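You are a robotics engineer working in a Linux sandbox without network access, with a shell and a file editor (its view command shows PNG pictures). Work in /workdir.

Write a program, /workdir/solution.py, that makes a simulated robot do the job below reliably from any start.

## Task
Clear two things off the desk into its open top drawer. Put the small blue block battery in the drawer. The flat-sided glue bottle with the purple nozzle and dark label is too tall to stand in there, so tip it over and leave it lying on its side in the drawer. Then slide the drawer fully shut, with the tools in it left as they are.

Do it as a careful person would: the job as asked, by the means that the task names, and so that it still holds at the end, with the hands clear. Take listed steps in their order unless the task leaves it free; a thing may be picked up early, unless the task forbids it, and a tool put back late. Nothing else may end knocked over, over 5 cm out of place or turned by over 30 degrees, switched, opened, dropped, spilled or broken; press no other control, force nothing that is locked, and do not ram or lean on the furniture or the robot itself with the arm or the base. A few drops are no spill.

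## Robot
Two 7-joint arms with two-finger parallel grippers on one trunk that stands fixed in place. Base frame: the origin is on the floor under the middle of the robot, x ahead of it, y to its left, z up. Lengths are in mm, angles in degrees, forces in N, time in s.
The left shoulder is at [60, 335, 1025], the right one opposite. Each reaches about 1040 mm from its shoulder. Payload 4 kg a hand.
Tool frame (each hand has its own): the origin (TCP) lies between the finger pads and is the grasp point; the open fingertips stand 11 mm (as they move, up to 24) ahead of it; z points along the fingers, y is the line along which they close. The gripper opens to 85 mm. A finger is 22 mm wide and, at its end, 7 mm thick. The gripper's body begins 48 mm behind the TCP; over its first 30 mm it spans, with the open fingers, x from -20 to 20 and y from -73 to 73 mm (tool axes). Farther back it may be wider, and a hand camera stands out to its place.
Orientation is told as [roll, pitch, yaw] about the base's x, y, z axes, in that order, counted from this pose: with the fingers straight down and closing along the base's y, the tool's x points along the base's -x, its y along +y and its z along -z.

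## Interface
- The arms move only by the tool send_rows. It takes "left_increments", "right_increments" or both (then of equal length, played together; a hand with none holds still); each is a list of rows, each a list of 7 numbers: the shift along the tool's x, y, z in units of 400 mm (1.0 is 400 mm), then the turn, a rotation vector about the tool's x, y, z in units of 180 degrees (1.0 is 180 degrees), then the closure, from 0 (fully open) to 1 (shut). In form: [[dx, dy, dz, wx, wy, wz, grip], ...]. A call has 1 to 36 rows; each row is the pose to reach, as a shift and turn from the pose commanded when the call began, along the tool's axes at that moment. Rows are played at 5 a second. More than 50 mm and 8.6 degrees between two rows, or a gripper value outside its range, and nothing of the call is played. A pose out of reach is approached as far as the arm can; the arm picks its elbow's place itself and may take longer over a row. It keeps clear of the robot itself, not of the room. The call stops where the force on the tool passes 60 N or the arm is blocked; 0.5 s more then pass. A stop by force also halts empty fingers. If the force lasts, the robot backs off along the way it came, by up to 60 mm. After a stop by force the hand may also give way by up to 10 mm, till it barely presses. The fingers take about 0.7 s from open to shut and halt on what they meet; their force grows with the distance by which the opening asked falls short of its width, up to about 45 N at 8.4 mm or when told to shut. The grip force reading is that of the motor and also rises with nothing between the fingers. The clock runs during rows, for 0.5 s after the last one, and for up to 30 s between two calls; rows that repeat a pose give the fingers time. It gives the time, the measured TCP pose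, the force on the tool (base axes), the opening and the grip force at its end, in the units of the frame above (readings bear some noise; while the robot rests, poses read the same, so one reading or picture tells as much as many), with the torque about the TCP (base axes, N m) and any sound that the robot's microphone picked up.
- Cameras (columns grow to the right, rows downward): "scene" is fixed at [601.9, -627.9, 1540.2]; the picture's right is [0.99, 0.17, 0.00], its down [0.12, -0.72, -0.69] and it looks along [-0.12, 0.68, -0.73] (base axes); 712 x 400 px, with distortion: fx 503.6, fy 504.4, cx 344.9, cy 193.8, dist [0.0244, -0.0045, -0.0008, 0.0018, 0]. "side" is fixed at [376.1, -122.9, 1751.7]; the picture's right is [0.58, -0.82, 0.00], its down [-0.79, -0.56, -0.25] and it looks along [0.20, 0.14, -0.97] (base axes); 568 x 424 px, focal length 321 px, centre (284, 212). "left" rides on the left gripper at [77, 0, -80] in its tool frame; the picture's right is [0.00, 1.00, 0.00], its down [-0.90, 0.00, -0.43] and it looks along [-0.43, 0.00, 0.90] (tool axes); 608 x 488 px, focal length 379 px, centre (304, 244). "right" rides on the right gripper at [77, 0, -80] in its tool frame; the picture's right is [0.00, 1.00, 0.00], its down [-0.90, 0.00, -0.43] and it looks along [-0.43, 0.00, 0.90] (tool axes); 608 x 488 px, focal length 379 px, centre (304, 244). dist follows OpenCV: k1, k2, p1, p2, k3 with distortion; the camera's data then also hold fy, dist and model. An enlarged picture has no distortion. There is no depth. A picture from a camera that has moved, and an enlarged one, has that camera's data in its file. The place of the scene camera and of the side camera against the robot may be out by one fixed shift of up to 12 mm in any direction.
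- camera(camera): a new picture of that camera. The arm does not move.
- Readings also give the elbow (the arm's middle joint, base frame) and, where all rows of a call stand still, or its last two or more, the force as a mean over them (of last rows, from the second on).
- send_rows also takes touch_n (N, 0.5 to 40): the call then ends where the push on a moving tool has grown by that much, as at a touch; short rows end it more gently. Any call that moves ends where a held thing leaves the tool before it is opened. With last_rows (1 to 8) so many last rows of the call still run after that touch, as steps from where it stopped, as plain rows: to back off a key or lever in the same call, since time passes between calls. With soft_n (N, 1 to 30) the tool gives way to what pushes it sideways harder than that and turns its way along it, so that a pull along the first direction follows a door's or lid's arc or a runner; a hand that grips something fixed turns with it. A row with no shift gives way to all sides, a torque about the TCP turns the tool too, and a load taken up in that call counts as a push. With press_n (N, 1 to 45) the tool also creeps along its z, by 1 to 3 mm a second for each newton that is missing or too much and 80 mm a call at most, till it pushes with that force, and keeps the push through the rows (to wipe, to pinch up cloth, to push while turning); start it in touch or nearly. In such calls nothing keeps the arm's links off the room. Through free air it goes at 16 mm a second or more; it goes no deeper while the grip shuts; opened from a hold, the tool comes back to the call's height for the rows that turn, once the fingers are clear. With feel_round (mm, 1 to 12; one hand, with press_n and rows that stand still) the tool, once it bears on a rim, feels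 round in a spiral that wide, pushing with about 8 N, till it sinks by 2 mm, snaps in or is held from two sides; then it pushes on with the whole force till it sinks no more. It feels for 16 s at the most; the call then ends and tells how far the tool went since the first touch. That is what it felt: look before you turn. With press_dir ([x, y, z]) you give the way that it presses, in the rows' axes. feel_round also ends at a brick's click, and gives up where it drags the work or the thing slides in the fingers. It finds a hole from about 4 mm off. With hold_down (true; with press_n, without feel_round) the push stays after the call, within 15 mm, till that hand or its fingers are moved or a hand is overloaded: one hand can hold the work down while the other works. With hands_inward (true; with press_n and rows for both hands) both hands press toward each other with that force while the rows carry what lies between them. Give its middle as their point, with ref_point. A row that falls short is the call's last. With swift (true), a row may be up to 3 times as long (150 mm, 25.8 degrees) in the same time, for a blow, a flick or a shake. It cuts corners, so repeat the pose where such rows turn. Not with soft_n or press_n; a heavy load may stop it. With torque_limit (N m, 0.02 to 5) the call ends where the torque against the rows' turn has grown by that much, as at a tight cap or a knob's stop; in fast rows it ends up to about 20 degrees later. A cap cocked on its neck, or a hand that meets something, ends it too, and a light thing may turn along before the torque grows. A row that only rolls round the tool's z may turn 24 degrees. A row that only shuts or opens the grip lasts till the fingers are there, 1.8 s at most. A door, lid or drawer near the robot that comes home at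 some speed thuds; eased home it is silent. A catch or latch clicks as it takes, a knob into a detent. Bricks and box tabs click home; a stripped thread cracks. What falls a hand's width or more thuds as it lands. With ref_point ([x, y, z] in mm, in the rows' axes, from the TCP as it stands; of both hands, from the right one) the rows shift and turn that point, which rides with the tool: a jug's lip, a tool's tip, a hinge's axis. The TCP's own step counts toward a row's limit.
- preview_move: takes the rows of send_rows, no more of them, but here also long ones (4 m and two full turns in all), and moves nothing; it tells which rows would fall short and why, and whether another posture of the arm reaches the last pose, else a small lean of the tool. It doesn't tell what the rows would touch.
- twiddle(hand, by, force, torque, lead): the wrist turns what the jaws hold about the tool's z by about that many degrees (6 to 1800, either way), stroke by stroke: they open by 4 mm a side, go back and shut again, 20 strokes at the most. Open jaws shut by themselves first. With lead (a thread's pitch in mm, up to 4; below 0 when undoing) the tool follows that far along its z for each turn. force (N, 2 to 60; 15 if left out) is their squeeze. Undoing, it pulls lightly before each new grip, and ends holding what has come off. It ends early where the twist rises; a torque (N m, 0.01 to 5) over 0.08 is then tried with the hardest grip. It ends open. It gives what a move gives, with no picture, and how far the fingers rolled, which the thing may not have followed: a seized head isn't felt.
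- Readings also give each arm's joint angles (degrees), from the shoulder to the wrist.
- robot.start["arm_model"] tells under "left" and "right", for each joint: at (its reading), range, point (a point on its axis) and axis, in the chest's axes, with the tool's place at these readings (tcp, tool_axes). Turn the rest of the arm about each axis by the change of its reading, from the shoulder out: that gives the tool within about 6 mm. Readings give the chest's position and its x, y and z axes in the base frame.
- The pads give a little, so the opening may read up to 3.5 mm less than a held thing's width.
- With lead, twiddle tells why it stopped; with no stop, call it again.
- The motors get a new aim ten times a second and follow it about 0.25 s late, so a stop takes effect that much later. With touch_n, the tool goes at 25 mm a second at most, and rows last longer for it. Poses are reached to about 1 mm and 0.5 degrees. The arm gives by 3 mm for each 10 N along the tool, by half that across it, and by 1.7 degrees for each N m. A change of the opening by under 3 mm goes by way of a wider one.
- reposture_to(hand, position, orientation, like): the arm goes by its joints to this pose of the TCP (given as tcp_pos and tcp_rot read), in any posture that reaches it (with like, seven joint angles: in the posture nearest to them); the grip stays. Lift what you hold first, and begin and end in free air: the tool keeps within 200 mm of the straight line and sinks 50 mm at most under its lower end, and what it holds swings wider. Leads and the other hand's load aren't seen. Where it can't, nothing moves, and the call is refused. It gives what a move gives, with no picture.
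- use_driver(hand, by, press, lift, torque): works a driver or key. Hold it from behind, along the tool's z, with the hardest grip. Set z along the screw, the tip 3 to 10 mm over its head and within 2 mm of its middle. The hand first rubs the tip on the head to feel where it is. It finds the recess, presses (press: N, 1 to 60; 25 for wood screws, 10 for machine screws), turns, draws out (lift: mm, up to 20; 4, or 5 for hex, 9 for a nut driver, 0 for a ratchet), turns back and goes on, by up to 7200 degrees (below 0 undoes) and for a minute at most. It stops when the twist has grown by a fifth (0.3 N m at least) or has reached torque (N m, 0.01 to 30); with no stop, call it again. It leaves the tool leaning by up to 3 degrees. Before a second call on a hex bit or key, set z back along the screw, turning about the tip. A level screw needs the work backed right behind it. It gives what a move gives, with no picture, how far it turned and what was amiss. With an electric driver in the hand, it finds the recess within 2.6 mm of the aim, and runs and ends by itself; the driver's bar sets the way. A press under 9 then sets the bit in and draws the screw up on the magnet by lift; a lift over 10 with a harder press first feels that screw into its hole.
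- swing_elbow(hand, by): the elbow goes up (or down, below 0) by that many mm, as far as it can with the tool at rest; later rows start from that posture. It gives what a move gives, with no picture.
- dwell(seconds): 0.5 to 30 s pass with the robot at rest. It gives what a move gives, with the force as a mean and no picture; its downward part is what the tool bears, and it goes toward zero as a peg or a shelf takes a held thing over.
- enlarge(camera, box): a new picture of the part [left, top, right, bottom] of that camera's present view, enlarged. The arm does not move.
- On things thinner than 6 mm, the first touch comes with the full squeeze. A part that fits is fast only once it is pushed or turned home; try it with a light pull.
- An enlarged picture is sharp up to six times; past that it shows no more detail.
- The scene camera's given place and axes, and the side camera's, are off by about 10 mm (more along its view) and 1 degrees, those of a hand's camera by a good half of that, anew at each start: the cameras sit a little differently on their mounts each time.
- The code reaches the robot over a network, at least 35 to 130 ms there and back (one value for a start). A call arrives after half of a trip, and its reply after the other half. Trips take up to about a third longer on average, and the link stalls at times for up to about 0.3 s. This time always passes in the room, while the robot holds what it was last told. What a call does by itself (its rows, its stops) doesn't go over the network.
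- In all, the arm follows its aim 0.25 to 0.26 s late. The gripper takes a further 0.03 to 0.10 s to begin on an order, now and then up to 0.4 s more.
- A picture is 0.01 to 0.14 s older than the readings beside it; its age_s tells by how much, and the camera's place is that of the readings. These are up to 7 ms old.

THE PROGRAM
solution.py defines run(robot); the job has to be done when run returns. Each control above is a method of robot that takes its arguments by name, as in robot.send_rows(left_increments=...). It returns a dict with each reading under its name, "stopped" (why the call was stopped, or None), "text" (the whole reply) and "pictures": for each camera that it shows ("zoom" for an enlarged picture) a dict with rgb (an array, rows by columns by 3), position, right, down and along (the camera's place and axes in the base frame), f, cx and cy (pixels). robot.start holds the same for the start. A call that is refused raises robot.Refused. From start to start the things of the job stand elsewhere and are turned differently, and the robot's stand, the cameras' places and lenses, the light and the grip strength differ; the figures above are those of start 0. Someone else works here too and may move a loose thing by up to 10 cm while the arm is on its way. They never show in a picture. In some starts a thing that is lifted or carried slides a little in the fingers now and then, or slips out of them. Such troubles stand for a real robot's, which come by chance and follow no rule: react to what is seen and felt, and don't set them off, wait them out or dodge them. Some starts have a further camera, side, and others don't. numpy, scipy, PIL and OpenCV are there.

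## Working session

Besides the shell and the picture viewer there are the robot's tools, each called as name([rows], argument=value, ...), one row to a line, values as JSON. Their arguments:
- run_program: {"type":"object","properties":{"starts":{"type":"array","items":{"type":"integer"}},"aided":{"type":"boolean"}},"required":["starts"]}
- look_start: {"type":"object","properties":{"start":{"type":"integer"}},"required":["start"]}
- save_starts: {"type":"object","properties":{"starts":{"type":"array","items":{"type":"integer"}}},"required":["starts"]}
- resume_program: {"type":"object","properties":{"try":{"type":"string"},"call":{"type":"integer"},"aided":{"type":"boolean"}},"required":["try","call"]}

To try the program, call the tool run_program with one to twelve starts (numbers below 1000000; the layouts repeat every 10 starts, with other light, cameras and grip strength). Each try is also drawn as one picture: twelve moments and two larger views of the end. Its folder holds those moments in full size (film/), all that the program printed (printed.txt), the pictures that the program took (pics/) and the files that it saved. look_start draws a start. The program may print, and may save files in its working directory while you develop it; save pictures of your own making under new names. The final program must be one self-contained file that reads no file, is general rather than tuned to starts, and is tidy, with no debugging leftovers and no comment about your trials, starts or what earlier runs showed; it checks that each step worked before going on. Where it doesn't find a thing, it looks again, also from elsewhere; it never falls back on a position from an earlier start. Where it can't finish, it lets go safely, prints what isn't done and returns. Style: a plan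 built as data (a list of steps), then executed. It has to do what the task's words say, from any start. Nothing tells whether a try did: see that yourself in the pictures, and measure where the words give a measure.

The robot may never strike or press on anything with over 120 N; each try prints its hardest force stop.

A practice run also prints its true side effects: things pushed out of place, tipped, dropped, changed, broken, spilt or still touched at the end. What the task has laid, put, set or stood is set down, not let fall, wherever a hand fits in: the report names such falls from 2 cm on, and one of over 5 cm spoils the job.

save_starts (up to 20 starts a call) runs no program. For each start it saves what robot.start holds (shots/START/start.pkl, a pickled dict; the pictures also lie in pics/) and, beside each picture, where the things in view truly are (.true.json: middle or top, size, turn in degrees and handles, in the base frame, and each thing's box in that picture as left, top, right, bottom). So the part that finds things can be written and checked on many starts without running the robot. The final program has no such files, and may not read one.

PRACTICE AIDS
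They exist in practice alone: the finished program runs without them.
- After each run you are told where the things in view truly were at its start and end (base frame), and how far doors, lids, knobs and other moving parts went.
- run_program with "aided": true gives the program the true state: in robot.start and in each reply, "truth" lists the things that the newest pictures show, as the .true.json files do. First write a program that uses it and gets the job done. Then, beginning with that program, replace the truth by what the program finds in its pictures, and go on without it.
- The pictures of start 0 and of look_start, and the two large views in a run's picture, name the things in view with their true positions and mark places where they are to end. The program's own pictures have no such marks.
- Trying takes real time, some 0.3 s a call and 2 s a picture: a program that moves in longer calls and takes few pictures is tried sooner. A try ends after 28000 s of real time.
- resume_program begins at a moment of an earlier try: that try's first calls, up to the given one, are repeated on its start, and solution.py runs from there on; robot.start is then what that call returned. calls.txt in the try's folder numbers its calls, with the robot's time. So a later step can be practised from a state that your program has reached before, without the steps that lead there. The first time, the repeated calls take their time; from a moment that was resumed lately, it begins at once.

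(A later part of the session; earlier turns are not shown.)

```bash
cd /workdir; cat src/30_views.py src/40_models.py
```

```text
# ---------------------------------------------------------------------------------- pictures

WARM, BLUE, PURPLE, DARK, ANY = range(5)


class View:
    """One undistorted picture with its camera; a hand's own fingers are masked out."""

    def __init__(self, picture, hand=None, gap=OPEN):
        self.hand, self.gap = hand, gap
        self.given = pose(picture["position"],
                          np.stack([picture[k] for k in ("right", "down", "along")], 1))
        self.focal = np.array([picture["f"], picture.get("fy", picture["f"])])
        self.centre = np.array([picture["cx"], picture["cy"]]) - 0.5
        self.rgb = np.ascontiguousarray(picture["rgb"])
        if "dist" in picture:
            lens = np.vstack([np.c_[np.diag(self.focal), self.centre], Z])
            self.rgb = cv2.undistort(self.rgb, lens, np.array(picture["dist"], float))
        r, g, b = cv2.split(np.log(cv2.GaussianBlur(self.rgb.astype(np.float32), (0, 0), 0.7) + 12))
        self.colours = cv2.merge([r - b, np.minimum(b - g, 2 * (g - r) + 0.1),
                                  np.minimum(r - g, b - g), -(r + g + b) / 3])
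        self._features = None
        self.correct(None)

    def correct(self, error):
        """Apply the camera's mounting error (None while it isn't known)."""
        offset = np.eye(4) if error is None else pose(error[:3]) @ turn(error[3:])
        self.frame = self.given @ offset
        self.eye = self.frame[:3, 3]
        fingers = np.zeros(self.rgb.shape[:2], np.uint8)
        if self.hand:
            for box in finger_boxes(self.gap):
                seen = carried(inverse(CAMERA_MOUNT @ offset), corners(*box))
                cv2.fillConvexPoly(fingers, cv2.convexHull(np.int32(self._pixels(seen))), 1)
            fingers = cv2.dilate(fingers, np.ones((45 if error is None else 11,) * 2, np.uint8))
        self.open = fingers == 0

    def _pixels(self, seen):
        return seen[..., :2] / np.maximum(seen[..., 2:], 1.0) * self.focal + self.centre

    def project(self, points):
        return self._pixels((points - self.eye) @ self.frame[:3, :3])

    def sights(self, pixels):
        """Unit directions of pixels in the camera's own axes."""
        flat = (np.asarray(pixels, float) - self.centre) / self.focal
        return unit(np.concatenate([flat, np.ones(flat.shape[:-1] + (1,))], -1))

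    def ray(self, pixels):
        return self.sights(pixels) @ self.frame[:3, :3].T

    def at_level(self, pixel, height):
        ray = self.ray(pixel)
        return self.eye + ray * (height - self.eye[2]) / min(ray[2], -1e-3)

    def sample(self, points, image=None):
        """The colours (or another image's values) at these points, and which of them show."""
        pixels = self.project(points.reshape(-1, 3)).astype(np.float32)
        size = self.open.shape[::-1]
        cells = np.clip(pixels + 0.5, 0, np.subtract(size, 1)).astype(int)
        shows = ((pixels > 1) & (pixels < np.subtract(size, 2))).all(1)
        shows &= self.open[cells[:, 1], cells[:, 0]]
        rows = np.pad(pixels, ((0, 1024 - len(pixels) % 1024), (0, 0))).reshape(-1, 1024, 2)
        values = cv2.remap(self.colours if image is None else image, rows, None, cv2.INTER_LINEAR)
        values = values.reshape(rows.size // 2, -1)[:len(pixels)]
        return values.reshape(points.shape[:-1] + values.shape[-1:]), shows.reshape(points.shape[:-1])

    def blobs(self, channel, level):
        """(pixel, area) of the patches in which a colour channel passes the level."""
        mask = np.uint8((self.colours[..., channel] > level) & self.open)
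        mask = cv2.morphologyEx(mask, cv2.MORPH_CLOSE, np.ones((5, 5), np.uint8))
        _, _, stats, middles = cv2.connectedComponentsWithStats(mask)
        return [(m, s[4]) for m, s in zip(middles[1:], stats[1:]) if s[4] >= 12]

    def features(self):
        if self._features is None:
            grey = cv2.cvtColor(self.rgb, cv2.COLOR_RGB2GRAY)
            sift = cv2.SIFT_create(1500, contrastThreshold=0.01, enable_precise_upscale=True)
            points, descriptors = sift.detectAndCompute(grey, np.uint8(self.open))
            self._features = self.sights(np.reshape([p.pt for p in points], (-1, 2))), descriptors
        return self._features


def sight_errors(first, second, a, b):
    """By how many degrees matched lines of sight from two camera poses miss each other."""
    a, b = a @ first[:3, :3].T, b @ second[:3, :3].T
    baseline = unit(second[:3, 3] - first[:3, 3])
    across_a, across_b = np.cross(baseline, a), np.cross(baseline, b)
    return np.degrees(np.sum(across_a * b, 1) / np.sqrt(np.sum(across_a ** 2 + across_b ** 2, 1)))


def matched_sights(first, second):
    (a, a_marks), (b, b_marks) = first.features(), second.features()
    if min(len(a), len(b)) < 2 or np.linalg.norm(first.eye - second.eye) < 30:
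        return a[:0], b[:0]
    pairs = np.array([(best.queryIdx, best.trainIdx)
                      for best, other in cv2.BFMatcher().knnMatch(a_marks, b_marks, k=2)
                      if best.distance < 0.78 * other.distance], int).reshape(-1, 2)
    a, b = a[pairs[:, 0]], b[pairs[:, 1]]
    plausible = np.abs(sight_errors(first.given, second.given, a, b)) < 2
    return a[plausible], b[plausible]


def mounting_errors(views):
    """Each hand camera's error (shift, turn) that makes the views agree, and its doubt in mm."""
    pairs = [(first, second, *matched_sights(first, second))
             for first, second in itertools.combinations(views, 2)]
    pairs = [pair for pair in pairs if len(pair[2]) >= 8]
    usual = np.tile([5, 5, 5, 0.5, 0.5, 0.5], 2)
    noise = 0.05

    def misfit(errors):
        offset = {hand: pose(e[:3]) @ turn(e[3:]) for hand, e in zip(HANDS, errors.reshape(2, 6))}
        return np.concatenate([sight_errors(first.given @ offset[first.hand],
                                            second.given @ offset[second.hand], a, b) / noise
                               for first, second, a, b in pairs] + [errors / usual / 2])

    errors = np.zeros(12)
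    for tolerance in (10, 3, 1):
        fit = least_squares(misfit, errors, loss="cauchy", f_scale=tolerance, x_scale=usual)
        errors = fit.x
    spread = np.sqrt(np.diag(np.linalg.inv(fit.jac.T @ fit.jac + np.diag(usual ** -2.0))))
    doubt = (spread / usual * 5).reshape(2, 6).max(1)
    return dict(zip(HANDS, errors.reshape(2, 6))), dict(zip(HANDS, doubt))


class Outline:
    """Short edge pieces of a model, scored by the colour step that pictures show across them.

    A piece is (middle, extent, normal, normal) and counts where just one of its two faces is
    turned to the camera.  A marking on the surface has no second normal, and runs anticlockwise.
    """

    def __init__(self, *groups):
        """Each group is (pieces, the colour channel in which the inside stands out)."""
        pieces = np.concatenate([pieces for pieces, _ in groups])
        self.middle, self.piece, self.first, self.second = pieces.transpose(1, 0, 2)
        self.channel = np.concatenate([np.full(len(pieces), channel) for pieces, channel in groups])
        self.outward = np.where(self.second.any(1, keepdims=True), self.first + self.second,
                                np.cross(self.piece, self.first))

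    def evidence(self, poses, view, probe):
        """For each pose: the summed colour steps, the length seen and the whole length (pixels)."""
        eyes = inverse(poses)[:, :3] @ np.r_[view.eye, 1]
        first, second = (eyes @ n.T > np.sum(n * self.middle, 1) for n in (self.first, self.second))
        which, edge = np.nonzero(first != second)
        sight = self.middle[edge] - eyes[which]
        distance = np.linalg.norm(sight, axis=1)
        across = np.cross(self.piece[edge], sight) / distance[:, None]
        length = np.linalg.norm(across, axis=1) + 1e-9
        pixel = distance / view.focal[0]
        side = np.sign(np.sum(across * self.outward[edge], 1))
        across *= (side * np.maximum(probe, 1.3 * pixel) / length)[:, None]
        rotation = poses[which, :3, :3]
        middle = np.einsum("nij,nj->ni", rotation, self.middle[edge]) + poses[which, :3, 3]
        across = np.einsum("nij,nj->ni", rotation, across)
        (inside, outside), shows = view.sample(np.stack([middle - across, middle + across]))
        step = (inside - outside) / (0.12, 0.3, 0.25, 0.4)
        step = np.c_[step, np.hypot(step[:, WARM], 1.5 * step[:, DARK])]
        step = step[np.arange(len(edge)), self.channel[edge]]
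        weight = length / np.maximum(pixel, 0.5)
        seen = weight * shows.all(0)
        return np.array([np.bincount(which, w, len(poses))
                         for w in (seen * step / np.sqrt(1 + step ** 2), seen, weight)])

    def score(self, poses, views, probe=1.0):
        """The mean colour step along the outline, up to 1; parts out of sight weigh a little."""
        steps, seen, whole = np.hstack([sum(self.evidence(batch, view, probe) for view in views)
                                        for batch in batches(poses, 150)])
        return steps / (0.9 * seen + 0.1 * whole + 1)

    def fitted(self, start, views, spread, axes=np.eye(3), rounds=7):
        """The best pose near start and its score; spread bounds shift and turn along the axes."""
        size = np.median(np.linalg.norm(self.middle, axis=1))

        def merit(poses, spread):
            probe = 0.7 * max(spread[:3].max(), np.radians(spread[3:].max()) * size / 2)
            return self.score(poses, views, min(probe, 6.0))

        found = searched(merit, start, spread, pose(start[:3, 3], axes), rounds)
        return found, self.score(found[None], views, 1.5)[0]


def searched(merit, start, spread, pivot, rounds):
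    """The pose of greatest merit near start, by ever closer samples of shifts and turns about the pivot."""
    def varied(changes):
        return pivot @ pose(changes[:, :3]) @ turn(changes[:, 3:]) @ inverse(pivot) @ start

    random = np.random.default_rng(0)
    mean, spread = np.zeros(6), np.array(spread, float)
    count = 20 * np.count_nonzero(spread)
    for _ in range(rounds):
        changes = np.vstack([mean, mean + spread * random.standard_normal((count, 6))])
        best = changes[np.argsort(-merit(varied(changes), spread))[:count // 7 + 2]]
        scatter = np.sqrt(np.mean((best - (mean + best.mean(0)) / 2) ** 2, 0))
        mean, spread = best.mean(0), 0.3 * spread + 0.7 * scatter
    return varied(mean[None])[0]


# ------------------------------------------------------------------------------------ models

# The desk, in the desk frame; the drawer, in a frame that lies on the face of its front panel.
DESK_HEIGHT, DESK_THICKNESS, DESK_END = 750.0, 25.0, -230.0
DESK_WORK_DEPTH, DESK_WORK_WIDTH = 420.0, 760.0
PANEL_SHUT, FULL_TRAVEL = 40.0, 380.0
PANEL = ((0, -208, -183), (18, 208, -31))
HANDLE = ((-41, -86, -97), (0, 86, -83))
DRAWER_INSIDE, DRAWER_OUTSIDE, DRAWER_FRONT, DRAWER_BACK = 168.0, 180.0, 30.0, 400.0
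DRAWER_RIM, DRAWER_FLOOR = -58.0, -156.0


def desk_edge_outline():
    edges = box_edges((0, -200, -DESK_THICKNESS), (700, 700, 0), 15)
    return Outline((edges[edges[:, 0, 0] == 0], WARM))


def drawer_outline():
    panel = box_edges(*PANEL, 12)
    panel = panel[(panel[:, 0, 2] > -110) | (panel[:, 0, 0] == 0)]
    walls = box_edges((40, -DRAWER_OUTSIDE, -168), (220, DRAWER_OUTSIDE, DRAWER_RIM - 3), 12)
    return Outline((panel, WARM), (walls[walls[:, 1, 0] > 0], ANY))


def lofted(sections, angles):
    """Rings of points round z, from rows of (z, half width, half thickness, squareness)."""
    z, a, b, power = np.array(sections, float).T[..., None]
    cos, sin = np.cos(np.radians(angles)), np.sin(np.radians(angles))
    radius = (np.abs(cos) ** power + np.abs(sin) ** power) ** (-1 / power)
    return np.stack([a * radius * cos, b * radius * sin, z + 0 * cos], -1)


def ring_edges(rings, rims=slice(None)):
    """Edge pieces of the surface through the rings, in the form that box_edges gives."""
    around, upward = np.roll(rings, -1, 1) - rings, np.diff(rings, axis=0)
    faces = unit(np.cross(around[:-1] + around[1:], upward + np.roll(upward, -1, 1)))
    capped = np.concatenate([faces[:1] * 0 - Z, faces, faces[:1] * 0 + Z])
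    sides = np.stack([rings[:-1] + upward / 2, upward, faces, np.roll(faces, 1, 1)], 2)
    rounds = np.stack([rings + around / 2, around, capped[:-1], capped[1:]], 2)
    return np.concatenate([sides, rounds[rims]]).reshape(-1, 4, 3)


def marking_edges(line):
    """Edge pieces along a line on an oval body; what it marks lies to its left."""
    piece = np.diff(line, axis=0)
    middle = line[:-1] + piece / 2
    return np.stack([middle, piece, unit(middle * (0.4, 1, 0)), 0 * middle], 1)


def label_edges(rings):
    """Edge pieces round a label that covers these (open) rings."""
    return marking_edges(np.concatenate([rings[0, :-1], rings[:-1, -1], rings[-1, :0:-1], rings[::-1, 0]]))


def grasps_round(closing_axis, approaches, points, depths):
    """Tool poses in a thing's frame, from both sides and with the camera either way round."""
    return np.array([side @ facing(point - depth * unit(way), way, np.cross(closing_axis, way) * sign)
                     for way, point, depth, sign, side in itertools.product(
                         approaches, np.array(points, float), depths, (1, -1), yawed([0, 180]))])


@dataclass(eq=False)
class Thing:
    """A loose thing; its z runs from foot to top."""
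    name: str
    outline: Outline
    surface: np.ndarray      # points on its surface
    colour: int              # the channel in which it stands out ...
    core: np.ndarray         # ... at these points
    tinted: tuple            # convex parts of that colour, by which it is watched in the hand
    unseen_slide: float      # how far it may slide down in the fingers unnoticed
    sides: tuple             # turns about its z that keep its shape but change its looks
    rests: tuple             # poses in which it rests on the plane z = 0
    stowed: tuple            # those of them to give it in the drawer
    grasps: np.ndarray       # tool poses in its frame, and for each of them ...
    widths: np.ndarray       # ... what lies between the pads
    drawbacks: np.ndarray    # ... and how much speaks against it
    pose: np.ndarray = None
    located: bool = False    # whether a look has borne out the pose since it was last disturbed
    fell: bool = False       # whether it came to its place by slipping from the hand
    set_aside: int = 0       # how often it was set down on the desk
    false_alarms: int = 0    # how often it seemed to have been moved and hadn't


def pitched(way, angles):
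    """The level direction, tipped downward by each of the angles."""
    angles = np.radians(angles)[:, None]
    return np.cos(angles) * way - np.sin(angles) * Z


def low_grasps(closing_axis, up, height):
    """Grasps at many slants on a block that lies this high, with the fingertips just off the ground."""
    sideways, grasps = np.abs(np.cross(closing_axis, up)), []
    for slant in np.radians(np.arange(-60, 61, 15)):
        tip = (4 + 11 * abs(np.sin(slant)) - height / 2) * up + 10 * np.sin(slant) * sideways
        way = np.sin(slant) * sideways - np.cos(slant) * up
        grasps.append(grasps_round(closing_axis, [way], [tip], [tip_reach(21)]))
    return np.concatenate(grasps)


def block_battery():
    half = np.array([13, 8.75, 22.5])
    rests = pose(22.5 * Z), pose(8.75 * Z) @ turn(90 * X), pose(13 * Z) @ turn(90 * Y)
    sets = [(grasps_round(closing, pitched(way, range(0, 91, 15)), [(0, 0, 0)], (11, 15)), closing)
            for closing, way in ((Y, X), (X, Y))]
    sets += [(low_grasps(closing, up, 2 * half @ up), closing)
             for closing, up in ((Y, X), (X, Y), (Z, X), (Z, Y))]
    grasps = np.concatenate([grasps for grasps, _ in sets])
    widths = np.concatenate([np.full(len(grasps), 2 * half @ closing) for grasps, closing in sets])
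    drawbacks = 0.7 * (np.linalg.norm(grasps[:, :3, 3], axis=1) - 11) + 0.01 * (widths - 17.5) ** 2
    return Thing("battery", Outline((box_edges(0.4 - half, half - 0.4, 4), BLUE)),
                 box_edges(-half, half, 9)[:, 0], BLUE, grid((-9, 0, 9), (-6, 0, 6), (-18, 0, 18)),
                 (), 40.0, (0,), rests, (*rests, rests[0] @ turn(180 * X)), grasps, widths, drawbacks)


def glue_bottle():
    def oval(heights):
        return [(z, 33, 21, 2.7) for z in heights]

    body = lofted([(-59.5, 30.5, 18.5, 2.7), *oval(np.linspace(-56, 33, 10)), (42, 30.3, 20.2, 2.6),
                   (50, 24.8, 17.3, 2.4), (60, 17.5, 14.5, 2.2), (69, 12.8, 12.5, 2)], range(0, 360, 12))
    cap = lofted([(z, 14.1, 14.1, 2) for z in (72, 77, 83, 88)], range(0, 360, 15))
    nozzle = lofted([(91 + 6 * k, *[6.6 - 0.8 * k] * 2, 2) for k in range(5)], range(0, 360, 30))
    front = lofted(oval(np.linspace(-47, 28, 10)), np.linspace(207.5, 332.5, 11))
    back = lofted(oval(np.linspace(-42.3, 17, 8)), np.linspace(36.5, 143.5, 9))
    outline = Outline((ring_edges(body, slice(-1)), ANY), (ring_edges(cap, slice(1, None)), PURPLE),
                      (marking_edges(np.vstack([cap[0], cap[0, :1]])), PURPLE),
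                      (ring_edges(nozzle, slice(1, None)), PURPLE),
                      (label_edges(front), DARK), (label_edges(back), DARK))
    surface = np.vstack([*body[[0, 1, 3, 5, 7, 9, 10, 12, 13], ::2], *cap[::3, ::2], *nozzle[2::2, ::2]])
    upright, flat = pose(60 * Z), pose(21 * Z) @ turn(-90 * X)
    wide = np.concatenate([
        grasps_round(X, pitched(Y, [-30, -15, 0, 8, 15, 22, 30]), [(0, 0, z) for z in (-12, -2, 8)], (4,)),
        grasps_round(X, pitched(Y, [-45, -60]), [(0, 0, -25)], (6,)),
        grasps_round(X, pitched(Y, [45]), [(0, 0, 12)], (14,))])
    narrow = grasps_round(Y, pitched(X, [15, 30]), [(0, 0, 0), (0, 0, 15)], (9,))
    grasps, widths = np.concatenate([wide, narrow]), np.repeat([66.0, 42.0], [len(wide), len(narrow)])
    height, camera_down = grasps[:, 2, 3], grasps[:, 2, 0] < 0
    drawbacks = 0.15 * np.abs(height + 6) + 0.3 * np.maximum(height - 10, 0) + 4.0 * camera_down
    lying = flat, flat @ yawed(180)
    return Thing("glue bottle", outline, surface, PURPLE, grid((-7, 0, 7), (-7, 0, 7), (77, 85, 93)),
                 (np.vstack([cap[0], cap[-1], nozzle[0]]), np.vstack(nozzle[::4])), 12.0, (0, 180),
                 (upright, *lying), lying, grasps, widths, drawbacks)
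```

```bash
cd /workdir; cat src/50_room.py src/60_look.py
```

```text
# -------------------------------------------------------------------------------------- room

CELL = 2.0                                 # of the floor plan in which obstacles are kept
MAP_LOW, MAP_SIZE = np.array([-100.0, -900.0]), (720, 1000)
FAR = 60.0                                 # clearances are not told beyond this

Clutter = namedtuple("Clutter", "obstacles taken")
NO_CLUTTER = Clutter([], np.zeros((0, 3)))


def map_cells(points):
    cells = np.clip(((points[..., :2] - MAP_LOW) / CELL + 0.5).astype(int), 0, np.subtract(MAP_SIZE, 1))
    return cells[..., 0] * MAP_SIZE[1] + cells[..., 1]


def distance_map(mask):
    return np.minimum(cv2.distanceTransform(np.uint8(mask == 0), cv2.DIST_L2, 5), 500) * CELL


def fill_hull(mask, cells):
    outline = cv2.convexHull(np.int32(np.clip(cells[:, 1::-1], -1e4, 1e4) * 16))
    return cv2.fillConvexPoly(mask, outline, 1, shift=4)


def footprint(points):
    return fill_hull(np.zeros(MAP_SIZE, np.uint8), (points[:, :2] - MAP_LOW) / CELL)


def prisms(solids):
    """Upright obstacles (distance map, bottom, top) round sets of points."""
    masks = {}
    for points in solids:
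        levels = round(points[:, 2].min()), round(points[:, 2].max())
        masks[levels] = masks.get(levels, 0) | footprint(points)
    return [(distance_map(mask), *levels) for levels, mask in masks.items()]


def scattered(points, bottom, top):
    """An upright obstacle over single points."""
    mask = np.zeros(MAP_SIZE, np.uint8)
    mask.flat[map_cells(points)] = 1
    return distance_map(mask), bottom, top


def clearance(obstacles, poses, balls):
    """For each pose, the least distance from the balls (or points) to any obstacle, up to FAR."""
    radii = balls[:, 3] if balls.shape[1] == 4 else 0
    least = []
    for batch in batches(poses.reshape(-1, 4, 4), 100):
        points = carried(batch, balls[:, :3])
        cells, height = map_cells(points), points[..., 2].astype(np.float32)
        squares = np.full(height.shape, 1e6, np.float32)
        for distance, bottom, top in obstacles:
            beyond = np.maximum(np.maximum(np.float32(bottom) - height, height - np.float32(top)), 0)
            np.minimum(squares, distance.take(cells) ** 2 + beyond ** 2, out=squares)
        least.append((np.sqrt(squares) - radii).min(1, initial=FAR))
    return np.concatenate(least).reshape(poses.shape[:-2])


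def lowest(poses, balls):
    """For each pose, the height of the lowest of the balls (or points)."""
    radii = balls[:, 3] if balls.shape[1] == 4 else 0
    heights = [(batch[:, 2, :3] @ balls[:, :3].T - radii).min(1) + batch[:, 2, 3]
               for batch in batches(poses.reshape(-1, 4, 4), 500)]
    return np.concatenate(heights).reshape(poses.shape[:-2])


def desk_solids(desk):
    """The desk top, what stands at its back, the chest under it and the robot's stand."""
    boxes = [((0, DESK_END, -DESK_THICKNESS), (800, 1400, 0)),
             ((DESK_WORK_DEPTH, DESK_END, 0), (800, 1400, 450)),
             ((PANEL_SHUT + 18, -210, -700), (800, 210, DRAWER_FLOOR - 20)),
             ((PANEL_SHUT + 18, -210, -700), (800, -DRAWER_OUTSIDE, -DESK_THICKNESS)),
             ((PANEL_SHUT + 18, DRAWER_OUTSIDE, -700), (800, 210, -DESK_THICKNESS))]
    return [carried(desk, corners(*box)) for box in boxes] + [corners(*ROBOT_STAND)]


def drawer_solids(drawer):
    inner, outer = DRAWER_INSIDE, DRAWER_OUTSIDE
    boxes = [PANEL, HANDLE,
             ((18, -outer, -170), (DRAWER_BACK, outer, DRAWER_FLOOR)),
             ((18, inner, -170), (DRAWER_BACK, outer, DRAWER_RIM)),
             ((18, -outer, -170), (DRAWER_BACK, -inner, DRAWER_RIM)),
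             ((18, -outer, -170), (DRAWER_FRONT, outer, DRAWER_RIM))]
    return [carried(drawer, corners(*box)) for box in boxes]


@dataclass
class Surface:
    """A level rectangle on which things may rest."""
    frame: np.ndarray
    low: tuple
    high: tuple

    @property
    def level(self):
        return self.frame[2, 3]

    def holds(self, point, margin=0):
        local = carried(inverse(self.frame), point[None])[0, :2]
        return bool(np.all((local > np.add(self.low, margin)) & (local < np.subtract(self.high, margin))))

    def points(self, spacing):
        xs, ys = (np.arange(low, high, spacing) for low, high in zip(self.low, self.high))
        return carried(self.frame, grid(xs, ys, [0])).reshape(len(xs), len(ys), 3)

    def hidden(self, eye, solids):
        """Which of its map cells lie behind the solids, seen from the eye."""
        mask = np.zeros(self.points(CELL).shape[:2], np.uint8)
        eye = carried(inverse(self.frame), eye[None])[0]
        for points in solids:
            points = carried(inverse(self.frame), points)
            if 10 < points[:, 2].max() < eye[2] - 10:
                stretch = eye[2] / (eye[2] - np.maximum(points[:, 2:], 0))
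                fill_hull(mask, ((eye + (points - eye) * stretch)[:, :2] - self.low) / CELL)
        return cv2.dilate(mask, np.ones((7, 7), np.uint8)) > 0


def flattened(view, surface, solids):
    """The view over the surface's cells: its fine detail, where it shows, and where it isn't plain."""
    colours, shows = view.sample(surface.points(CELL))
    shows &= ~surface.hidden(view.eye, solids)
    if shows.sum() < 500:
        return 0 * colours, shows & False, shows & False
    colours = colours[tuple(ndimage.distance_transform_edt(~shows, None, False, True))]
    colours -= np.median(colours[shows], 0)
    shade = np.uint8(np.clip(128 + 80 * colours[..., DARK], 0, 255))
    odd = (colours[..., DARK] > 0.7) | (np.linalg.norm(colours[..., :DARK], axis=-1) > 0.33)
    odd |= cv2.subtract(shade, np.minimum(cv2.medianBlur(shade, 21), cv2.medianBlur(shade, 45) + 3)) > 12
    for thin in (cv2.MORPH_BLACKHAT, cv2.MORPH_TOPHAT):
        odd |= cv2.morphologyEx(shade, thin, np.ones((11, 11), np.uint8)) > 14
    odd = cv2.morphologyEx(np.uint8(odd), cv2.MORPH_CLOSE, np.ones((5, 5), np.uint8)) > 0
    return (colours - cv2.GaussianBlur(colours, (0, 0), 1.5)) * shows[..., None], shows, odd & shows


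def clutter(views, surface, solids):
    """What lies on the surface: as obstacles, and as the points that aren't known to be bare.

    A patch is what looks odd in every view; its height is that at which the views agree on it.
    """
    points = surface.points(CELL)
    details, shows, odd = (np.array(part) for part in zip(*(flattened(v, surface, solids) for v in views)))
    bare = (shows & ~odd).any(0)
    patches, count = ndimage.label(ndimage.binary_opening(odd.any(0) & ~bare, np.ones((2, 2))))
    around = ndimage.maximum_filter(patches, 3)
    cells, levels, agreement = np.argwhere(around), np.arange(0, 81, 4), []
    for level in levels:
        seen = []
        for view, detail in zip(views, details):
            eye = carried(inverse(surface.frame), view.eye[None])[0]
            foot = (eye[:2] - surface.low) / CELL
            behind = np.rint(foot + (cells - foot) * eye[2] / (eye[2] - level)).astype(int)
            seen.append(detail[tuple(np.clip(behind, 0, np.subtract(bare.shape, 1)).T)])
        products = (np.sum(seen, 0) ** 2 - np.sum(np.square(seen), 0)).sum(1)
        agreement.append(np.bincount(around[tuple(cells.T)], products, count + 1))
    agreement = np.array(agreement)
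    heights = np.max(levels[:, None] * (agreement > 0.6 * agreement.max(0)), 0)
    distinct = (agreement.max(0) > 4)[patches] & (patches > 0)
    tops = np.array([0, 24, 40, 75])[np.digitize(heights, (6, 22, 38))][patches] * distinct
    obstacles = [scattered(points[tops == top], surface.level, surface.level + top)
                 for top in np.unique(tops[tops > 0])]
    return Clutter(obstacles, points[distinct | ~shows.any(0)])


class Room:
    """What is known of the furniture, of what lies on it and of the two things."""

    def __init__(self, things):
        self.things = things
        self.desk = self.drawer = None
        self.desk_clutter = self.drawer_clutter = NO_CLUTTER

    def forget_contents(self):
        """What is in the drawer goes along with it, and is in the hand's way no longer."""
        self.drawer_clutter = NO_CLUTTER
        for thing in self.things:
            thing.pose = None

    @property
    def opening(self):
        return PANEL_SHUT - (inverse(self.desk) @ self.drawer)[0, 3]

    def drawer_at(self, openings):
        return self.desk @ pose((PANEL_SHUT - np.asarray(openings, float))[..., None] * X)

    @property
    def desk_top(self):
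        return Surface(self.desk, (6, DESK_END + 6), (DESK_WORK_DEPTH, DESK_WORK_WIDTH))

    @property
    def drawer_floor(self):
        """As much of it as lies in the open."""
        return Surface(raised(self.drawer, DRAWER_FLOOR), (DRAWER_FRONT + 6, 6 - DRAWER_INSIDE),
                       (max(self.opening - PANEL_SHUT, 60), DRAWER_INSIDE - 6))

    def is_over_desk(self, frame):
        return frame[2, 3] > self.desk[2, 3] and (inverse(self.desk) @ frame)[0, 3] > 0

    def surface_under(self, frame):
        return self.desk_top if self.is_over_desk(frame) else self.drawer_floor

    def things_after(self, thing):
        return self.things[self.things.index(thing) + 1:]

    def thing_solids(self, without=None):
        return [carried(thing.pose, thing.surface) for thing in self.things
                if thing is not without and thing.pose is not None]

    def is_inside_drawer(self, thing):
        """Whether the thing lies in the drawer, low enough to pass under the desk."""
        x, y, z = carried(inverse(self.drawer) @ thing.pose, thing.surface).T
        return x.min() > DRAWER_FRONT - 8 and np.abs(y).max() < DRAWER_INSIDE + 8 and z.max() < DRAWER_RIM

    def in_sight(self, thing, eye):
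        """Whether nothing known stands between the eye and the thing."""
        lines = np.linspace(eye, carried(thing.pose, thing.core), 50).reshape(-1, 3)
        return clearance(self.obstacles(without=thing), np.eye(4)[None], lines)[0] > 0

    def furniture(self):
        if self.desk is None:
            return [corners(*ROBOT_STAND)]
        return desk_solids(self.desk) + drawer_solids(self.drawer)

    def obstacles(self, without=None):
        return (prisms(self.furniture() + self.thing_solids(without))
                + self.desk_clutter.obstacles + self.drawer_clutter.obstacles)


# ------------------------------------------------------------------------------------ seeing

HIGH = 290.0
TINT = 0.12


def viewpoints(target, distances, tilts=(5, 20, 35, 50)):
    """Tool poses from which the hand camera looks at the target."""
    distance, tilt, side, roll = grid(distances, tilts, range(0, 360, 30), range(0, 360, 30)).T
    camera = pose(target) @ yawed(side) @ turn((180 - tilt)[:, None] * Y) @ yawed(roll - side)
    camera = camera @ pose(-distance[:, None] * Z) @ turn(-5 * X)
    return camera @ inverse(CAMERA_MOUNT)


def find_desk(views, rough):
    """The desk and drawer frames and how well the drawer's outline fits, searched from scratch."""
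    edge, front = desk_edge_outline(), drawer_outline()
    yaw, distance = grid(np.arange(-80, 81, 2.5), np.arange(300, 1000, 12)).T
    lines = yawed(yaw) @ pose(np.c_[distance, 0 * yaw - 150, 0 * yaw + DESK_HEIGHT])
    line = lines[edge.score(lines, views, 14).argmax()]      # the desk's edge, or else the drawer's front
    fronts = line @ pose(grid(np.arange(-370, 60, 10), np.arange(-700, 800, 12), [0]))
    drawer = fronts[front.score(fronts, views, 7).argmax()]
    drawer, _ = front.fitted(drawer, views, (6, 15, 0, 0, 0, 2), drawer[:3, :3])
    drawer, quality = front.fitted(drawer, views, (2, 3, 0 if rough else 3, 0, 0, 0.4), drawer[:3, :3])
    edges = drawer @ pose(grid(np.arange(80, 380, 2), [0], [0]))
    desk = edges[edge.score(edges, views, 6 if rough else 3).argmax()]
    desk, _ = edge.fitted(desk, views, (2, 0, 0, 0, 0, 0), desk[:3, :3])
    return desk, drawer, quality


def colour_share(thing, frame, views):
    """How much of the thing's colour shows where it should at this pose; None if that is out of sight."""
    samples = [view.sample(carried(frame, thing.core)) for view in views]
    coloured = np.concatenate([colours[shows, thing.colour] > TINT for colours, shows in samples])
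    return min(1, coloured.mean() / 0.55) if len(coloured) > len(thing.core) / 3 else None


def certainty(thing, frame, views):
    """How well the views bear out the thing at this pose, by its outline and its colour."""
    steps, seen, whole = sum(thing.outline.evidence(frame[None], view, 1.5) for view in views)[:, 0]
    due = whole * min(0.6, 1.5 / len(views))
    return steps / max(seen, due, 1) * (colour_share(thing, frame, views) or 0)


def resting_guesses(thing, views, surfaces):
    """A few rough poses of the thing on the surfaces, from the patches of its colour."""
    guesses = []
    for view in views:
        patches = view.blobs(thing.colour, TINT + 0.02)
        for (pixel, area), surface, rest in itertools.product(patches, surfaces, thing.rests):
            landmark = carried(rest, thing.core).mean(0)
            spot = view.at_level(pixel, surface.level + landmark[2])
            size = np.sqrt(area) * np.linalg.norm(spot - view.eye) / view.focal[0]
            if 12 < size < 60 and surface.holds(spot, -30):
                guesses.append(pose(spot) @ yawed(np.arange(0, 360, 18)) @ pose(-landmark) @ rest)
    scores = [thing.outline.score(turned, views, 4) for turned in guesses]
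    distinct = []
    for k in np.argsort([-score.max() for score in scores])[:5]:
        guess = guesses[k][scores[k].argmax()]
        if not any(np.less(apart(guess, other), (8, 20)).all() for other in distinct):
            distinct.append(guess)
    return distinct


def locate(thing, views, surfaces):
    """The pose of the thing on one of the surfaces that best fits the views, and its certainty."""
    fits = [thing.outline.fitted(guess, views, (5, 5, 0, 0, 0, 14), rounds=4)[0]
            for guess in resting_guesses(thing, views, surfaces)]
    if not fits:
        return None, 0.0
    rough = max(fits, key=lambda fit: certainty(thing, fit, views))
    landmark = pose(carried(rough, thing.core).mean(0))
    swung = landmark @ yawed(np.arange(-18, 19)) @ inverse(landmark) @ rough
    starts = [poses[thing.outline.score(poses, views, 1.5).argmax()]
              for poses in swung @ yawed(thing.sides)[:, None]]
    found, _ = max((thing.outline.fitted(start, views, (1.5, 1.5, 0, 0, 0, 3), rounds=5) for start in starts),
                   key=lambda fit: fit[1])
    return found, certainty(thing, found, views)


def locate_askew(thing, views, surfaces):
    """The same for a thing that may lie on, or lean against, something else."""
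    flat, sure = locate(thing, views, surfaces)
    if flat is None:
        return None, 0.0
    rough, _ = max((thing.outline.fitted(raised(flat, by), views, (6, 6, 8, 16, 16, 10), rounds=10)
                    for by in (0, 15)), key=lambda fit: fit[1])
    askew, _ = thing.outline.fitted(rough, views, (1.5, 1.5, 2, 5, 5, 4))
    surer = certainty(thing, askew, views)
    return (askew, surer) if surer > sure + 0.07 else (flat, sure)


def tint_overlap(thing, frames, view):
    """For each pose: how well the thing's tinted parts cover what shows its colour, up to 1."""
    shows = view.open[::2, ::2]
    seen = (view.colours[::2, ::2, thing.colour] > TINT) & shows
    overlaps = []
    for parts in zip(*(view.project(carried(frames, part))[..., ::-1] / 2 for part in thing.tinted)):
        mask = np.zeros(seen.shape, np.uint8)
        for part in parts:
            fill_hull(mask, part)
        mask = (mask > 0) & shows
        overlaps.append(np.count_nonzero(mask & seen) / (np.count_nonzero(mask | seen) + 0.03 * seen.size))
    return np.array(overlaps)


def held_pose(thing, view, tool, grasp):
    """The pose of the held thing, which may have slid and swung between the pads, if it is in sight."""
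    def merit(frames, _spread=None):
        shift, spin = apart(tool, frames @ grasp)
        likeness = tint_overlap(thing, frames, view) + thing.outline.score(frames, [view], 1.5)
        return likeness - 0.003 * shift - 0.016 * spin

    expected = tool @ inverse(grasp)
    pads = facing(tool[:3, 3], expected[:3, 2], np.cross(tool[:3, 1], expected[:3, 2]))
    across, along, skew, pitch = grid(range(-16, 17, 4), range(-42, 10, 3), (-16, -8, 0, 8, 16),
                                      (-14, -7, 0, 7, 14)).T[..., None]
    guesses = pads @ turn(skew * X + pitch * Y) @ pose(across * X + along * Z) @ inverse(pads) @ expected
    fits = np.array([searched(merit, guess, (2, 0, 2, 2, 2, 0), pads, 7)
                     for guess in (expected, *guesses[np.argsort(-merit(guesses))[:2]])])
    merits = merit(fits)
    return fits[merits.argmax()] if merits.max() > 0.35 else expected
```

```bash
cd /workdir; cat src/70_plan.py
```

```text
# ---------------------------------------------------------------------------------- planning

LEAST_ROOM, LEAST_SLACK = 4.0, 6.0         # to obstacles, and to the end of the arm's reach
CARRY_ROOM = 12.0
SPARE_TO_TAKE, SPARE_TO_LEAVE = 24.0, 12.0  # how much wider than the thing the fingers open
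APPROACH = 110.0                           # the straight way along the fingers to a thing
FLAT = 24.0                                # the height up to which a tool may be lain upon
HOVER = 35.0                               # the height from which a thing is lowered slowly
STANDOFF = 14.0                            # of the fingertips from the drawer's panel ...
STROKE_APPROACH = 80.0                     # ... and their straight way there
ROOMY = 42.0                               # the cost up to which a transfer counts as easy
LOW_LIFT, HIGH_LIFTS = 60.0, (100.0, 200.0)  # how far over the desk a thing may be carried
GATES = ((50, 100), (15, 120), (-10, 140), (40, 20), (40, -60))  # from over the desk to over the drawer


def opened(width, spare):
    return min(OPEN, width + spare)


def cost_of(margin, least):
    """Grows as a margin shrinks, and is infinite under the least that will do."""
    return np.where(margin >= least, 100 / np.maximum(margin, least), np.inf)


def room_over(level, obstacles, poses, balls):
    """The clearance from whatever stands higher than a surface at this level."""
    return clearance([obstacle for obstacle in obstacles if obstacle[2] > level + 1], poses, balls)


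def stance_costs(arms, obstacles, level, frames, grasps, widths, spare, most=9000):
    """For each hand, grasp and pose of a thing: the cost of the hand standing there."""
    costs = np.full((len(HANDS), len(grasps), len(frames)), np.inf)
    downward = grasps[:, :3, 2] @ frames[:, 2, :3].T < 0.01
    for width in np.unique(widths):
        balls = hand_balls(opened(width, spare))
        pairs = np.argwhere(downward & (widths == width)[:, None])
        grasp, frame = np.random.default_rng(0).permutation(pairs)[:3 * most].T
        tools = frames[frame] @ grasps[grasp]
        height = np.minimum(lowest(tools, balls), lowest(tools, hand_balls(width))) - level
        reach = np.array([cost_of(arms[hand].slack(tools), LEAST_SLACK) for hand in HANDS])
        keep = np.flatnonzero((height > 2.5) & np.isfinite(reach).any(0))[:most]
        room = room_over(level, obstacles, tools[keep], balls)
        costs[:, grasp[keep], frame[keep]] = reach[:, keep] + cost_of(room, LEAST_ROOM) + 15 / height[keep]
    return costs


def free_spots(thing, rests, surface, taken, spacing, yaw_step, least, most):
    """Poses in which the thing may rest on the surface clear of what is taken, and their costs."""
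    rim = grid(*zip(np.subtract(surface.low, 6), np.add(surface.high, 6)), [0])
    blocked = 1 - footprint(carried(surface.frame, rim))
    blocked.flat[map_cells(taken)] = 1
    distance = distance_map(blocked)
    spots = surface.points(spacing).reshape(-1, 3)
    spots = spots[distance.take(map_cells(spots)) > least + 8]
    frames, rooms = [], []
    for rest, yaw in itertools.product(rests, range(0, 360, yaw_step)):
        turned = pose(rotation=surface.frame[:3, :3]) @ yawed(yaw) @ rest
        room = distance.take(map_cells(spots[:, None] + carried(turned, thing.surface))).min(1, initial=FAR)
        best = np.argsort(-room, kind="stable")[:min(most, np.count_nonzero(room >= least))]
        frames.append(pose(spots[best]) @ turned)
        rooms.append(room[best])
    return np.concatenate(frames), cost_of(np.concatenate(rooms), least)


def filled(solid, margin):
    """Map points that cover the solid's footprint and a margin round it."""
    cells = np.argwhere(distance_map(footprint(solid)) <= margin)
    return np.c_[cells * CELL + MAP_LOW, np.zeros(len(cells))]


def taken_floor(room, thing):
    return np.vstack([room.drawer_clutter.taken] + [filled(solid, 0) for solid in room.thing_solids(thing)])


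def drawer_spots(room, thing):
    """Places for the thing on the drawer's bare floor that leave room for what is to follow."""
    floor, taken = room.drawer_floor, [taken_floor(room, thing)]
    fine, coarse = (4, 6, LEAST_ROOM, 40), (10, 30, 2 * LEAST_ROOM, 60)
    for later in room.things_after(thing):
        frames, costs = free_spots(later, later.stowed, floor, room.drawer_clutter.taken, *fine)
        taken += [filled(carried(frames[k], later.surface), 20) for k in np.argsort(costs)[:100:10]]
    search = coarse if room.things_after(thing) else fine
    return free_spots(thing, thing.stowed, floor, np.vstack(taken), *search)


def perches(room, thing):
    """Places in the drawer where the thing would lie across something flat, for want of bare floor."""
    floor = room.drawer_floor
    above = Surface(raised(floor.frame, FLAT), floor.low, floor.high)
    points = above.points(CELL).reshape(-1, 3)
    tall = points[clearance(room.obstacles(without=thing), pose(points + 3 * Z), np.zeros((1, 3))) == 0]
    frames, costs = free_spots(thing, thing.stowed, above, tall, 8, 15, LEAST_ROOM, 200)
    covering = np.isin(map_cells(carried(frames, thing.surface)), map_cells(taken_floor(room, thing)))
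    return frames, costs + 60 * covering.mean(1)


def desk_spots(room, thing):
    """Places for the thing on the desk's front part, well away from the other thing."""
    front = Surface(room.desk, (25, DESK_END + 30), (260, 560))
    taken = [room.desk_clutter.taken] + [filled(solid, 90) for solid in room.thing_solids(thing)]
    return free_spots(thing, thing.rests, front, np.vstack(taken), 25, 20, 12, 200)


def ways(first, last):
    """Lines of four points in the desk frame that stay over the desk and the drawer, shortest first."""
    if first[0] < 0 < last[0]:
        return ways(last, first)[:, ::-1]
    gates = GATES if first[0] > 0 > last[0] else [(first + 2 * last) / 3]
    detours = grid(range(60, 300, 70), range(0, 400, 90)) if first[0] > 0 else []
    lines = np.array([(first, via, gate, last) for gate in gates for via in [(first + gate) / 2, *detours]])
    lengths = np.linalg.norm(np.diff(lines, axis=1), axis=2).sum(1)
    return lines[np.argsort(lengths - 2 * np.minimum(lines[:, 2, 0], 40))]


def hinders(room, first, second, reach):
    """Whether a thing at the second pose stands within reach of the way from the first to the drawer."""
    first, second = np.broadcast_arrays(first[..., :2, 3], second[..., :2, 3])
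    way = np.linspace(first, (room.desk @ (*GATES[0], 0, 1))[:2], 30)
    return np.linalg.norm(way - second, axis=-1).min(0) < reach


@dataclass
class Transfer:
    """One way of holding a thing and setting it down."""
    hand: str
    grasp: np.ndarray        # the tool's pose in the thing's frame
    width: float
    goal: np.ndarray
    route: list              # tool poses from where it is lifted to right over its goal
    twist: float             # by how much the closing fingers turn it where it lies

    @property
    def end(self):
        return self.goal @ self.grasp

    def onward_path(self):
        """The way of the hand from lifting the thing to leaving it, in a few poses."""
        return [*self.route[::3], self.end, backed(self.end, APPROACH)]


class Planner:
    """Chooses hand, grasp, resting place and route for one thing, in the room as it is now."""

    def __init__(self, room, arms, thing, low=False, held=False, twist=0):
        self.room, self.arms, self.thing = room, arms, thing
        self.low, self.held, self.twist = low, held, twist
        self.start = twisted(thing.pose, twist)
        self.obstacles = room.obstacles(without=thing)

    def stances(self, frames, grasps, widths, spare):
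        level = self.room.surface_under(frames[0]).level if len(frames) else 0
        return stance_costs(self.arms, self.obstacles, level, frames, grasps, widths, spare)

    def open_ways(self, goal, lift):
        """The ways to the goal on whose middle line nothing stands in the way at this height."""
        desk = self.room.desk
        lines = ways(*carried(inverse(desk), np.array([self.start[:3, 3], goal[:3, 3]]))[:, :2])
        points = np.linspace(lines[:, :-1], lines[:, 1:], 8, endpoint=False, axis=2)
        points = points.reshape(len(lines), -1, 2)[:, 4:-6]
        points = carried(desk, np.insert(points, 2, lift + 20, axis=2))
        room = clearance(self.obstacles, pose(points), np.zeros((1, 3))).min(1)
        return lines[room >= min(FAR, lift + 20) - 1][:25]

    def route(self, hand, grasp, width, goal):
        """Tool poses that carry the thing low over the desk and the drawer, to right over its goal."""
        desk, arm, start = self.room.desk, self.arms[hand], self.start
        load = np.insert(carried(inverse(grasp), self.thing.surface), 3, 0, axis=1)
        balls = np.vstack([hand_balls(width), load])
        over_goal = at_height(goal, max(start[2, 3], goal[2, 3] + HOVER))
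        if self.held and np.less(apart(start, over_goal), (50, 30)).all():
            tools = densified([start @ grasp, over_goal @ grasp], 6, 4)
            if clearance(self.obstacles, tools[len(tools) // 2:], balls).min() > LEAST_ROOM:
                return [tools[-1]]
        level = desk[2, 3] + (0 if any(map(self.room.is_over_desk, (start, goal))) else DRAWER_RIM)
        steps = np.linspace(0, 3, 10)

        def along(way, share, lift):
            """The given share of the turn is done by the way's third point."""
            places = np.transpose([np.interp(steps, range(4), side) for side in way.T] + [0 * steps])
            turns = between(start, goal, np.interp(steps, (0, 2, 3), (0, share, 1)))[:, :3, :3]
            tools = pose(carried(desk, places), turns) @ grasp
            tools[:, 2, 3] += level + lift - lowest(tools, balls)
            return tools

        def suits_arm(tools):
            return self.held or arm.postures([start @ grasp, *tools, goal @ grasp])[0][0] > 5

        def is_clear(tools):
            return clearance(self.obstacles, tools, balls).min() > CARRY_ROOM

        for lift in (self.thing.unseen_slide + 8, LOW_LIFT, *(() if self.low else HIGH_LIFTS)):
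            lines = self.open_ways(goal, lift)
            shares = [s for s in (0.6, 0.85, 0.15) if len(lines) and suits_arm(along(lines[0], s, lift))]
            for way, share in itertools.product(lines, shares):
                tools = along(way, share, lift)
                if (arm.slack(tools).min() > LEAST_SLACK and is_clear(tools)
                        and is_clear(densified(tools, 12, 8)) and suits_arm(tools)):
                    return list(tools)
        return None

    def is_free(self, hand, frame, grasp, width, spare, top):
        """Whether the open hand can come and go at the thing, and the shut hand pass up to the top."""
        tool, level = frame @ grasp, self.room.surface_under(frame).level
        coming, rising = densified([tool, backed(tool, APPROACH)]), densified([tool, top])
        room = min(room_over(level, self.obstacles, coming, hand_balls(opened(width, spare))).min(),
                   room_over(level, self.obstacles, rising, hand_balls(width)).min())
        slack = self.arms[hand].slack(np.concatenate([coming, rising])).min()
        return room >= LEAST_ROOM and slack > LEAST_SLACK

    def _transfers(self, costs, grasps, widths, goals):
        """The transfers that prove free all along, cheapest first; costs go by hand, grasp and goal."""
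        start, tried = self.start, set()
        costs = costs + apart(start, goals)[1] / 60
        for index in np.argsort(costs, axis=None)[:np.isfinite(costs).sum()]:
            side, k, spot = np.unravel_index(index, costs.shape)
            hand, grasp, width, goal = HANDS[side], grasps[k], widths[k], goals[spot]
            kind = side, k, *np.round(2 * goal[:3, :3].ravel()), *np.round(goal[:2, 3] / 40)
            if kind in tried:
                continue
            tried.add(kind)
            if len(tried) > 60:
                return
            ends = [backed(start @ grasp, APPROACH), start @ grasp, goal @ grasp]
            if not self.held and self.arms[hand].postures(ends)[0][0] <= 8:
                continue
            route = self.route(hand, grasp, width, goal)
            if (route and self.is_free(hand, goal, grasp, width, SPARE_TO_LEAVE, route[-1])
                    and (self.held or self.is_free(hand, start, grasp, width, SPARE_TO_TAKE, route[0]))):
                yield Transfer(hand, grasp, width, goal, route, self.twist)

    def _takings(self):
        """The grasps by which the thing can be taken where it is: (costs, grasps, widths)."""
        thing = self.thing
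        costs = self.stances(self.start[None], thing.grasps, thing.widths, SPARE_TO_TAKE)
        usable = np.isfinite(costs).any((0, 2))
        return (costs + thing.drawbacks[:, None])[:, usable], thing.grasps[usable], thing.widths[usable]

    def into_drawer(self, dearest=np.inf, spots=drawer_spots):
        """Transfers straight into the drawer."""
        taking, grasps, widths = self._takings()
        goals, goal_costs = spots(self.room, self.thing)
        costs = taking + self.stances(goals, grasps, widths, SPARE_TO_LEAVE) + goal_costs
        yield from self._transfers(np.where(costs < dearest, costs, np.inf), grasps, widths, goals)

    def aside(self, dearest=np.inf):
        """Transfers to places on the desk from which the thing is easily taken to the drawer."""
        thing = self.thing
        taking, grasps, widths = self._takings()
        if not len(grasps):
            return
        goals, goal_costs = drawer_spots(self.room, thing)
        onward = self.stances(goals, thing.grasps, thing.widths, SPARE_TO_LEAVE) + goal_costs
        onward = onward.min(2, initial=np.inf) + thing.drawbacks
        best = np.argsort(onward.min(0))[:12]
        spots, spot_costs = desk_spots(self.room, thing)
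        if self.low and all(self.room.is_over_desk(each.pose) for each in self.room.things):
            first, second = (spots if each is thing else each.pose for each in self.room.things)
            clear = ~hinders(self.room, first, second, 140)
            spots, spot_costs = spots[clear], spot_costs[clear]
        again = self.stances(spots, thing.grasps[best], thing.widths[best], SPARE_TO_TAKE)
        onward = (again + onward[:, best, None]).min((0, 1))
        spots, spot_costs = spots[onward < dearest], (spot_costs + onward)[onward < dearest]
        spot_costs += apart(self.start, spots)[0] / 200
        costs = taking + self.stances(spots, grasps, widths, SPARE_TO_LEAVE) + spot_costs
        yield from self._transfers(costs, grasps, widths, spots)

    def deliveries(self, hand, grasp, width, goal):
        """Ways to set down what the hand holds: at the goal, or else near it on the same surface."""
        spots = desk_spots if self.room.is_over_desk(goal) else drawer_spots
        for goals, goal_costs in ((goal[None], 0), spots(self.room, self.thing)):
            costs = self.stances(goals, grasp[None], np.array([width]), SPARE_TO_LEAVE) + goal_costs
            costs[1 - HANDS.index(hand)] = np.inf
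            yield from self._transfers(costs + apart(goal, goals)[0] / 30, grasp[None], [width], goals)


def prospects(room, arms, thing):
    """What may bring the thing nearer to its place, safest first: (the thing to move, its transfers).

    A low and roomy way into the drawer is worth setting the thing or its neighbour down elsewhere first.
    """
    planner, others = partial(Planner, room, arms), room.things_after(thing)
    if room.is_inside_drawer(thing):
        yield thing, planner(thing).into_drawer()
        return
    yield thing, planner(thing, low=True).into_drawer(ROOMY)
    for other in others:
        if not other.set_aside and hinders(room, thing.pose, other.pose, 125):
            yield other, planner(other, low=True).aside()
    if thing.set_aside < 2:
        yield thing, planner(thing, low=True).aside(ROOMY - 5)
    yield thing, planner(thing).into_drawer()
    for moved in (thing, *others):
        if moved.set_aside < 3 and hinders(room, thing.pose, moved.pose, 250):
            yield moved, planner(moved).aside()
    for twist in (15, -15):
        yield thing, planner(thing, twist=twist).aside()
    yield thing, planner(thing).into_drawer(spots=perches)


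def panel_contacts(pulling):
    """Poses, in the drawer's frame, in which shut fingertips bear on its panel from behind or in front."""
    if pulling:
        options = [((PANEL[1][0], y, PANEL[1][2] - 16), (0, lean, -1))
                   for y, lean in grid((0, -60, 60, -110, 110), (0, -0.3, 0.3))]
    else:
        options = [((0, y, z), (np.sin(pitch), lean * np.sin(pitch), -np.cos(pitch)))
                   for y, z, pitch, lean in grid((0, -80, 80, -160, 160), (-55, -150),
                                                 np.radians([12, 30, 45, 60]), (0, -0.4, 0.4))]
    contacts = np.array([backed(facing(point, way, side * X), tip_reach(0))
                         for (point, way), side in itertools.product(options, (-1, 1))])
    balls = hand_balls(0.0)
    tips = carried(contacts, balls[balls[:, 2] > 20, :3])[..., 0]
    contacts[:, 0, 3] += PANEL[1][0] - tips.min(1) if pulling else -tips.max(1)
    return contacts


def strokes(room, arms, opening):
    """Ways to move the drawer toward this opening, best first: (hand, contact pose, how far it gets)."""
    balls, pulling = hand_balls(0.0), opening > 0
    contacts = panel_contacts(pulling)
    entries = room.drawer @ pose(STANDOFF * (X if pulling else -X)) @ contacts
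    entering = np.array([backed(entries, by) for by in (0, 25, 50, STROKE_APPROACH)])
    roomy = clearance(room.obstacles(), entering, balls).min(0) > 8
    contacts, hovers = contacts[roomy], entering[-1, roomy]
    openings = np.linspace(room.opening, opening, int(abs(opening - room.opening) / 25) + 2)
    tools = room.drawer_at(openings)[:, None] @ contacts
    free = np.minimum(clearance(prisms(desk_solids(room.desk) + room.thing_solids()), tools, balls), 30)
    found = []
    for hand, arm in arms.items():
        slack = np.minimum(arm.slack(tools), arm.slack(hovers))
        margin = np.minimum.accumulate(np.minimum(free, slack / 3))
        for contact, hover, margins, path in zip(contacts, hovers, margin.T, tools.swapaxes(0, 1)):
            last = np.count_nonzero(margins > 12) - 1
            if last > 0:
                crossing = -arm.side * path[last, 1, 3] / 400
                askew = abs(contact[1, 3]) / 40 + 10 * abs(contact[1, 2])
                undone = abs(opening - openings[last]) / (2 if pulling else 12)
                cost = undone + askew + crossing - margins[last] / 4
                found.append((cost, hand, contact, openings[last], [hover, path[0], path[last]]))
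    for _, hand, contact, reached, path in sorted(found, key=lambda item: item[0]):
        if arms[hand].postures([at_height(path[0], DESK_HEIGHT + HIGH), *path])[0][0] > 20:
            yield hand, contact, reached
```

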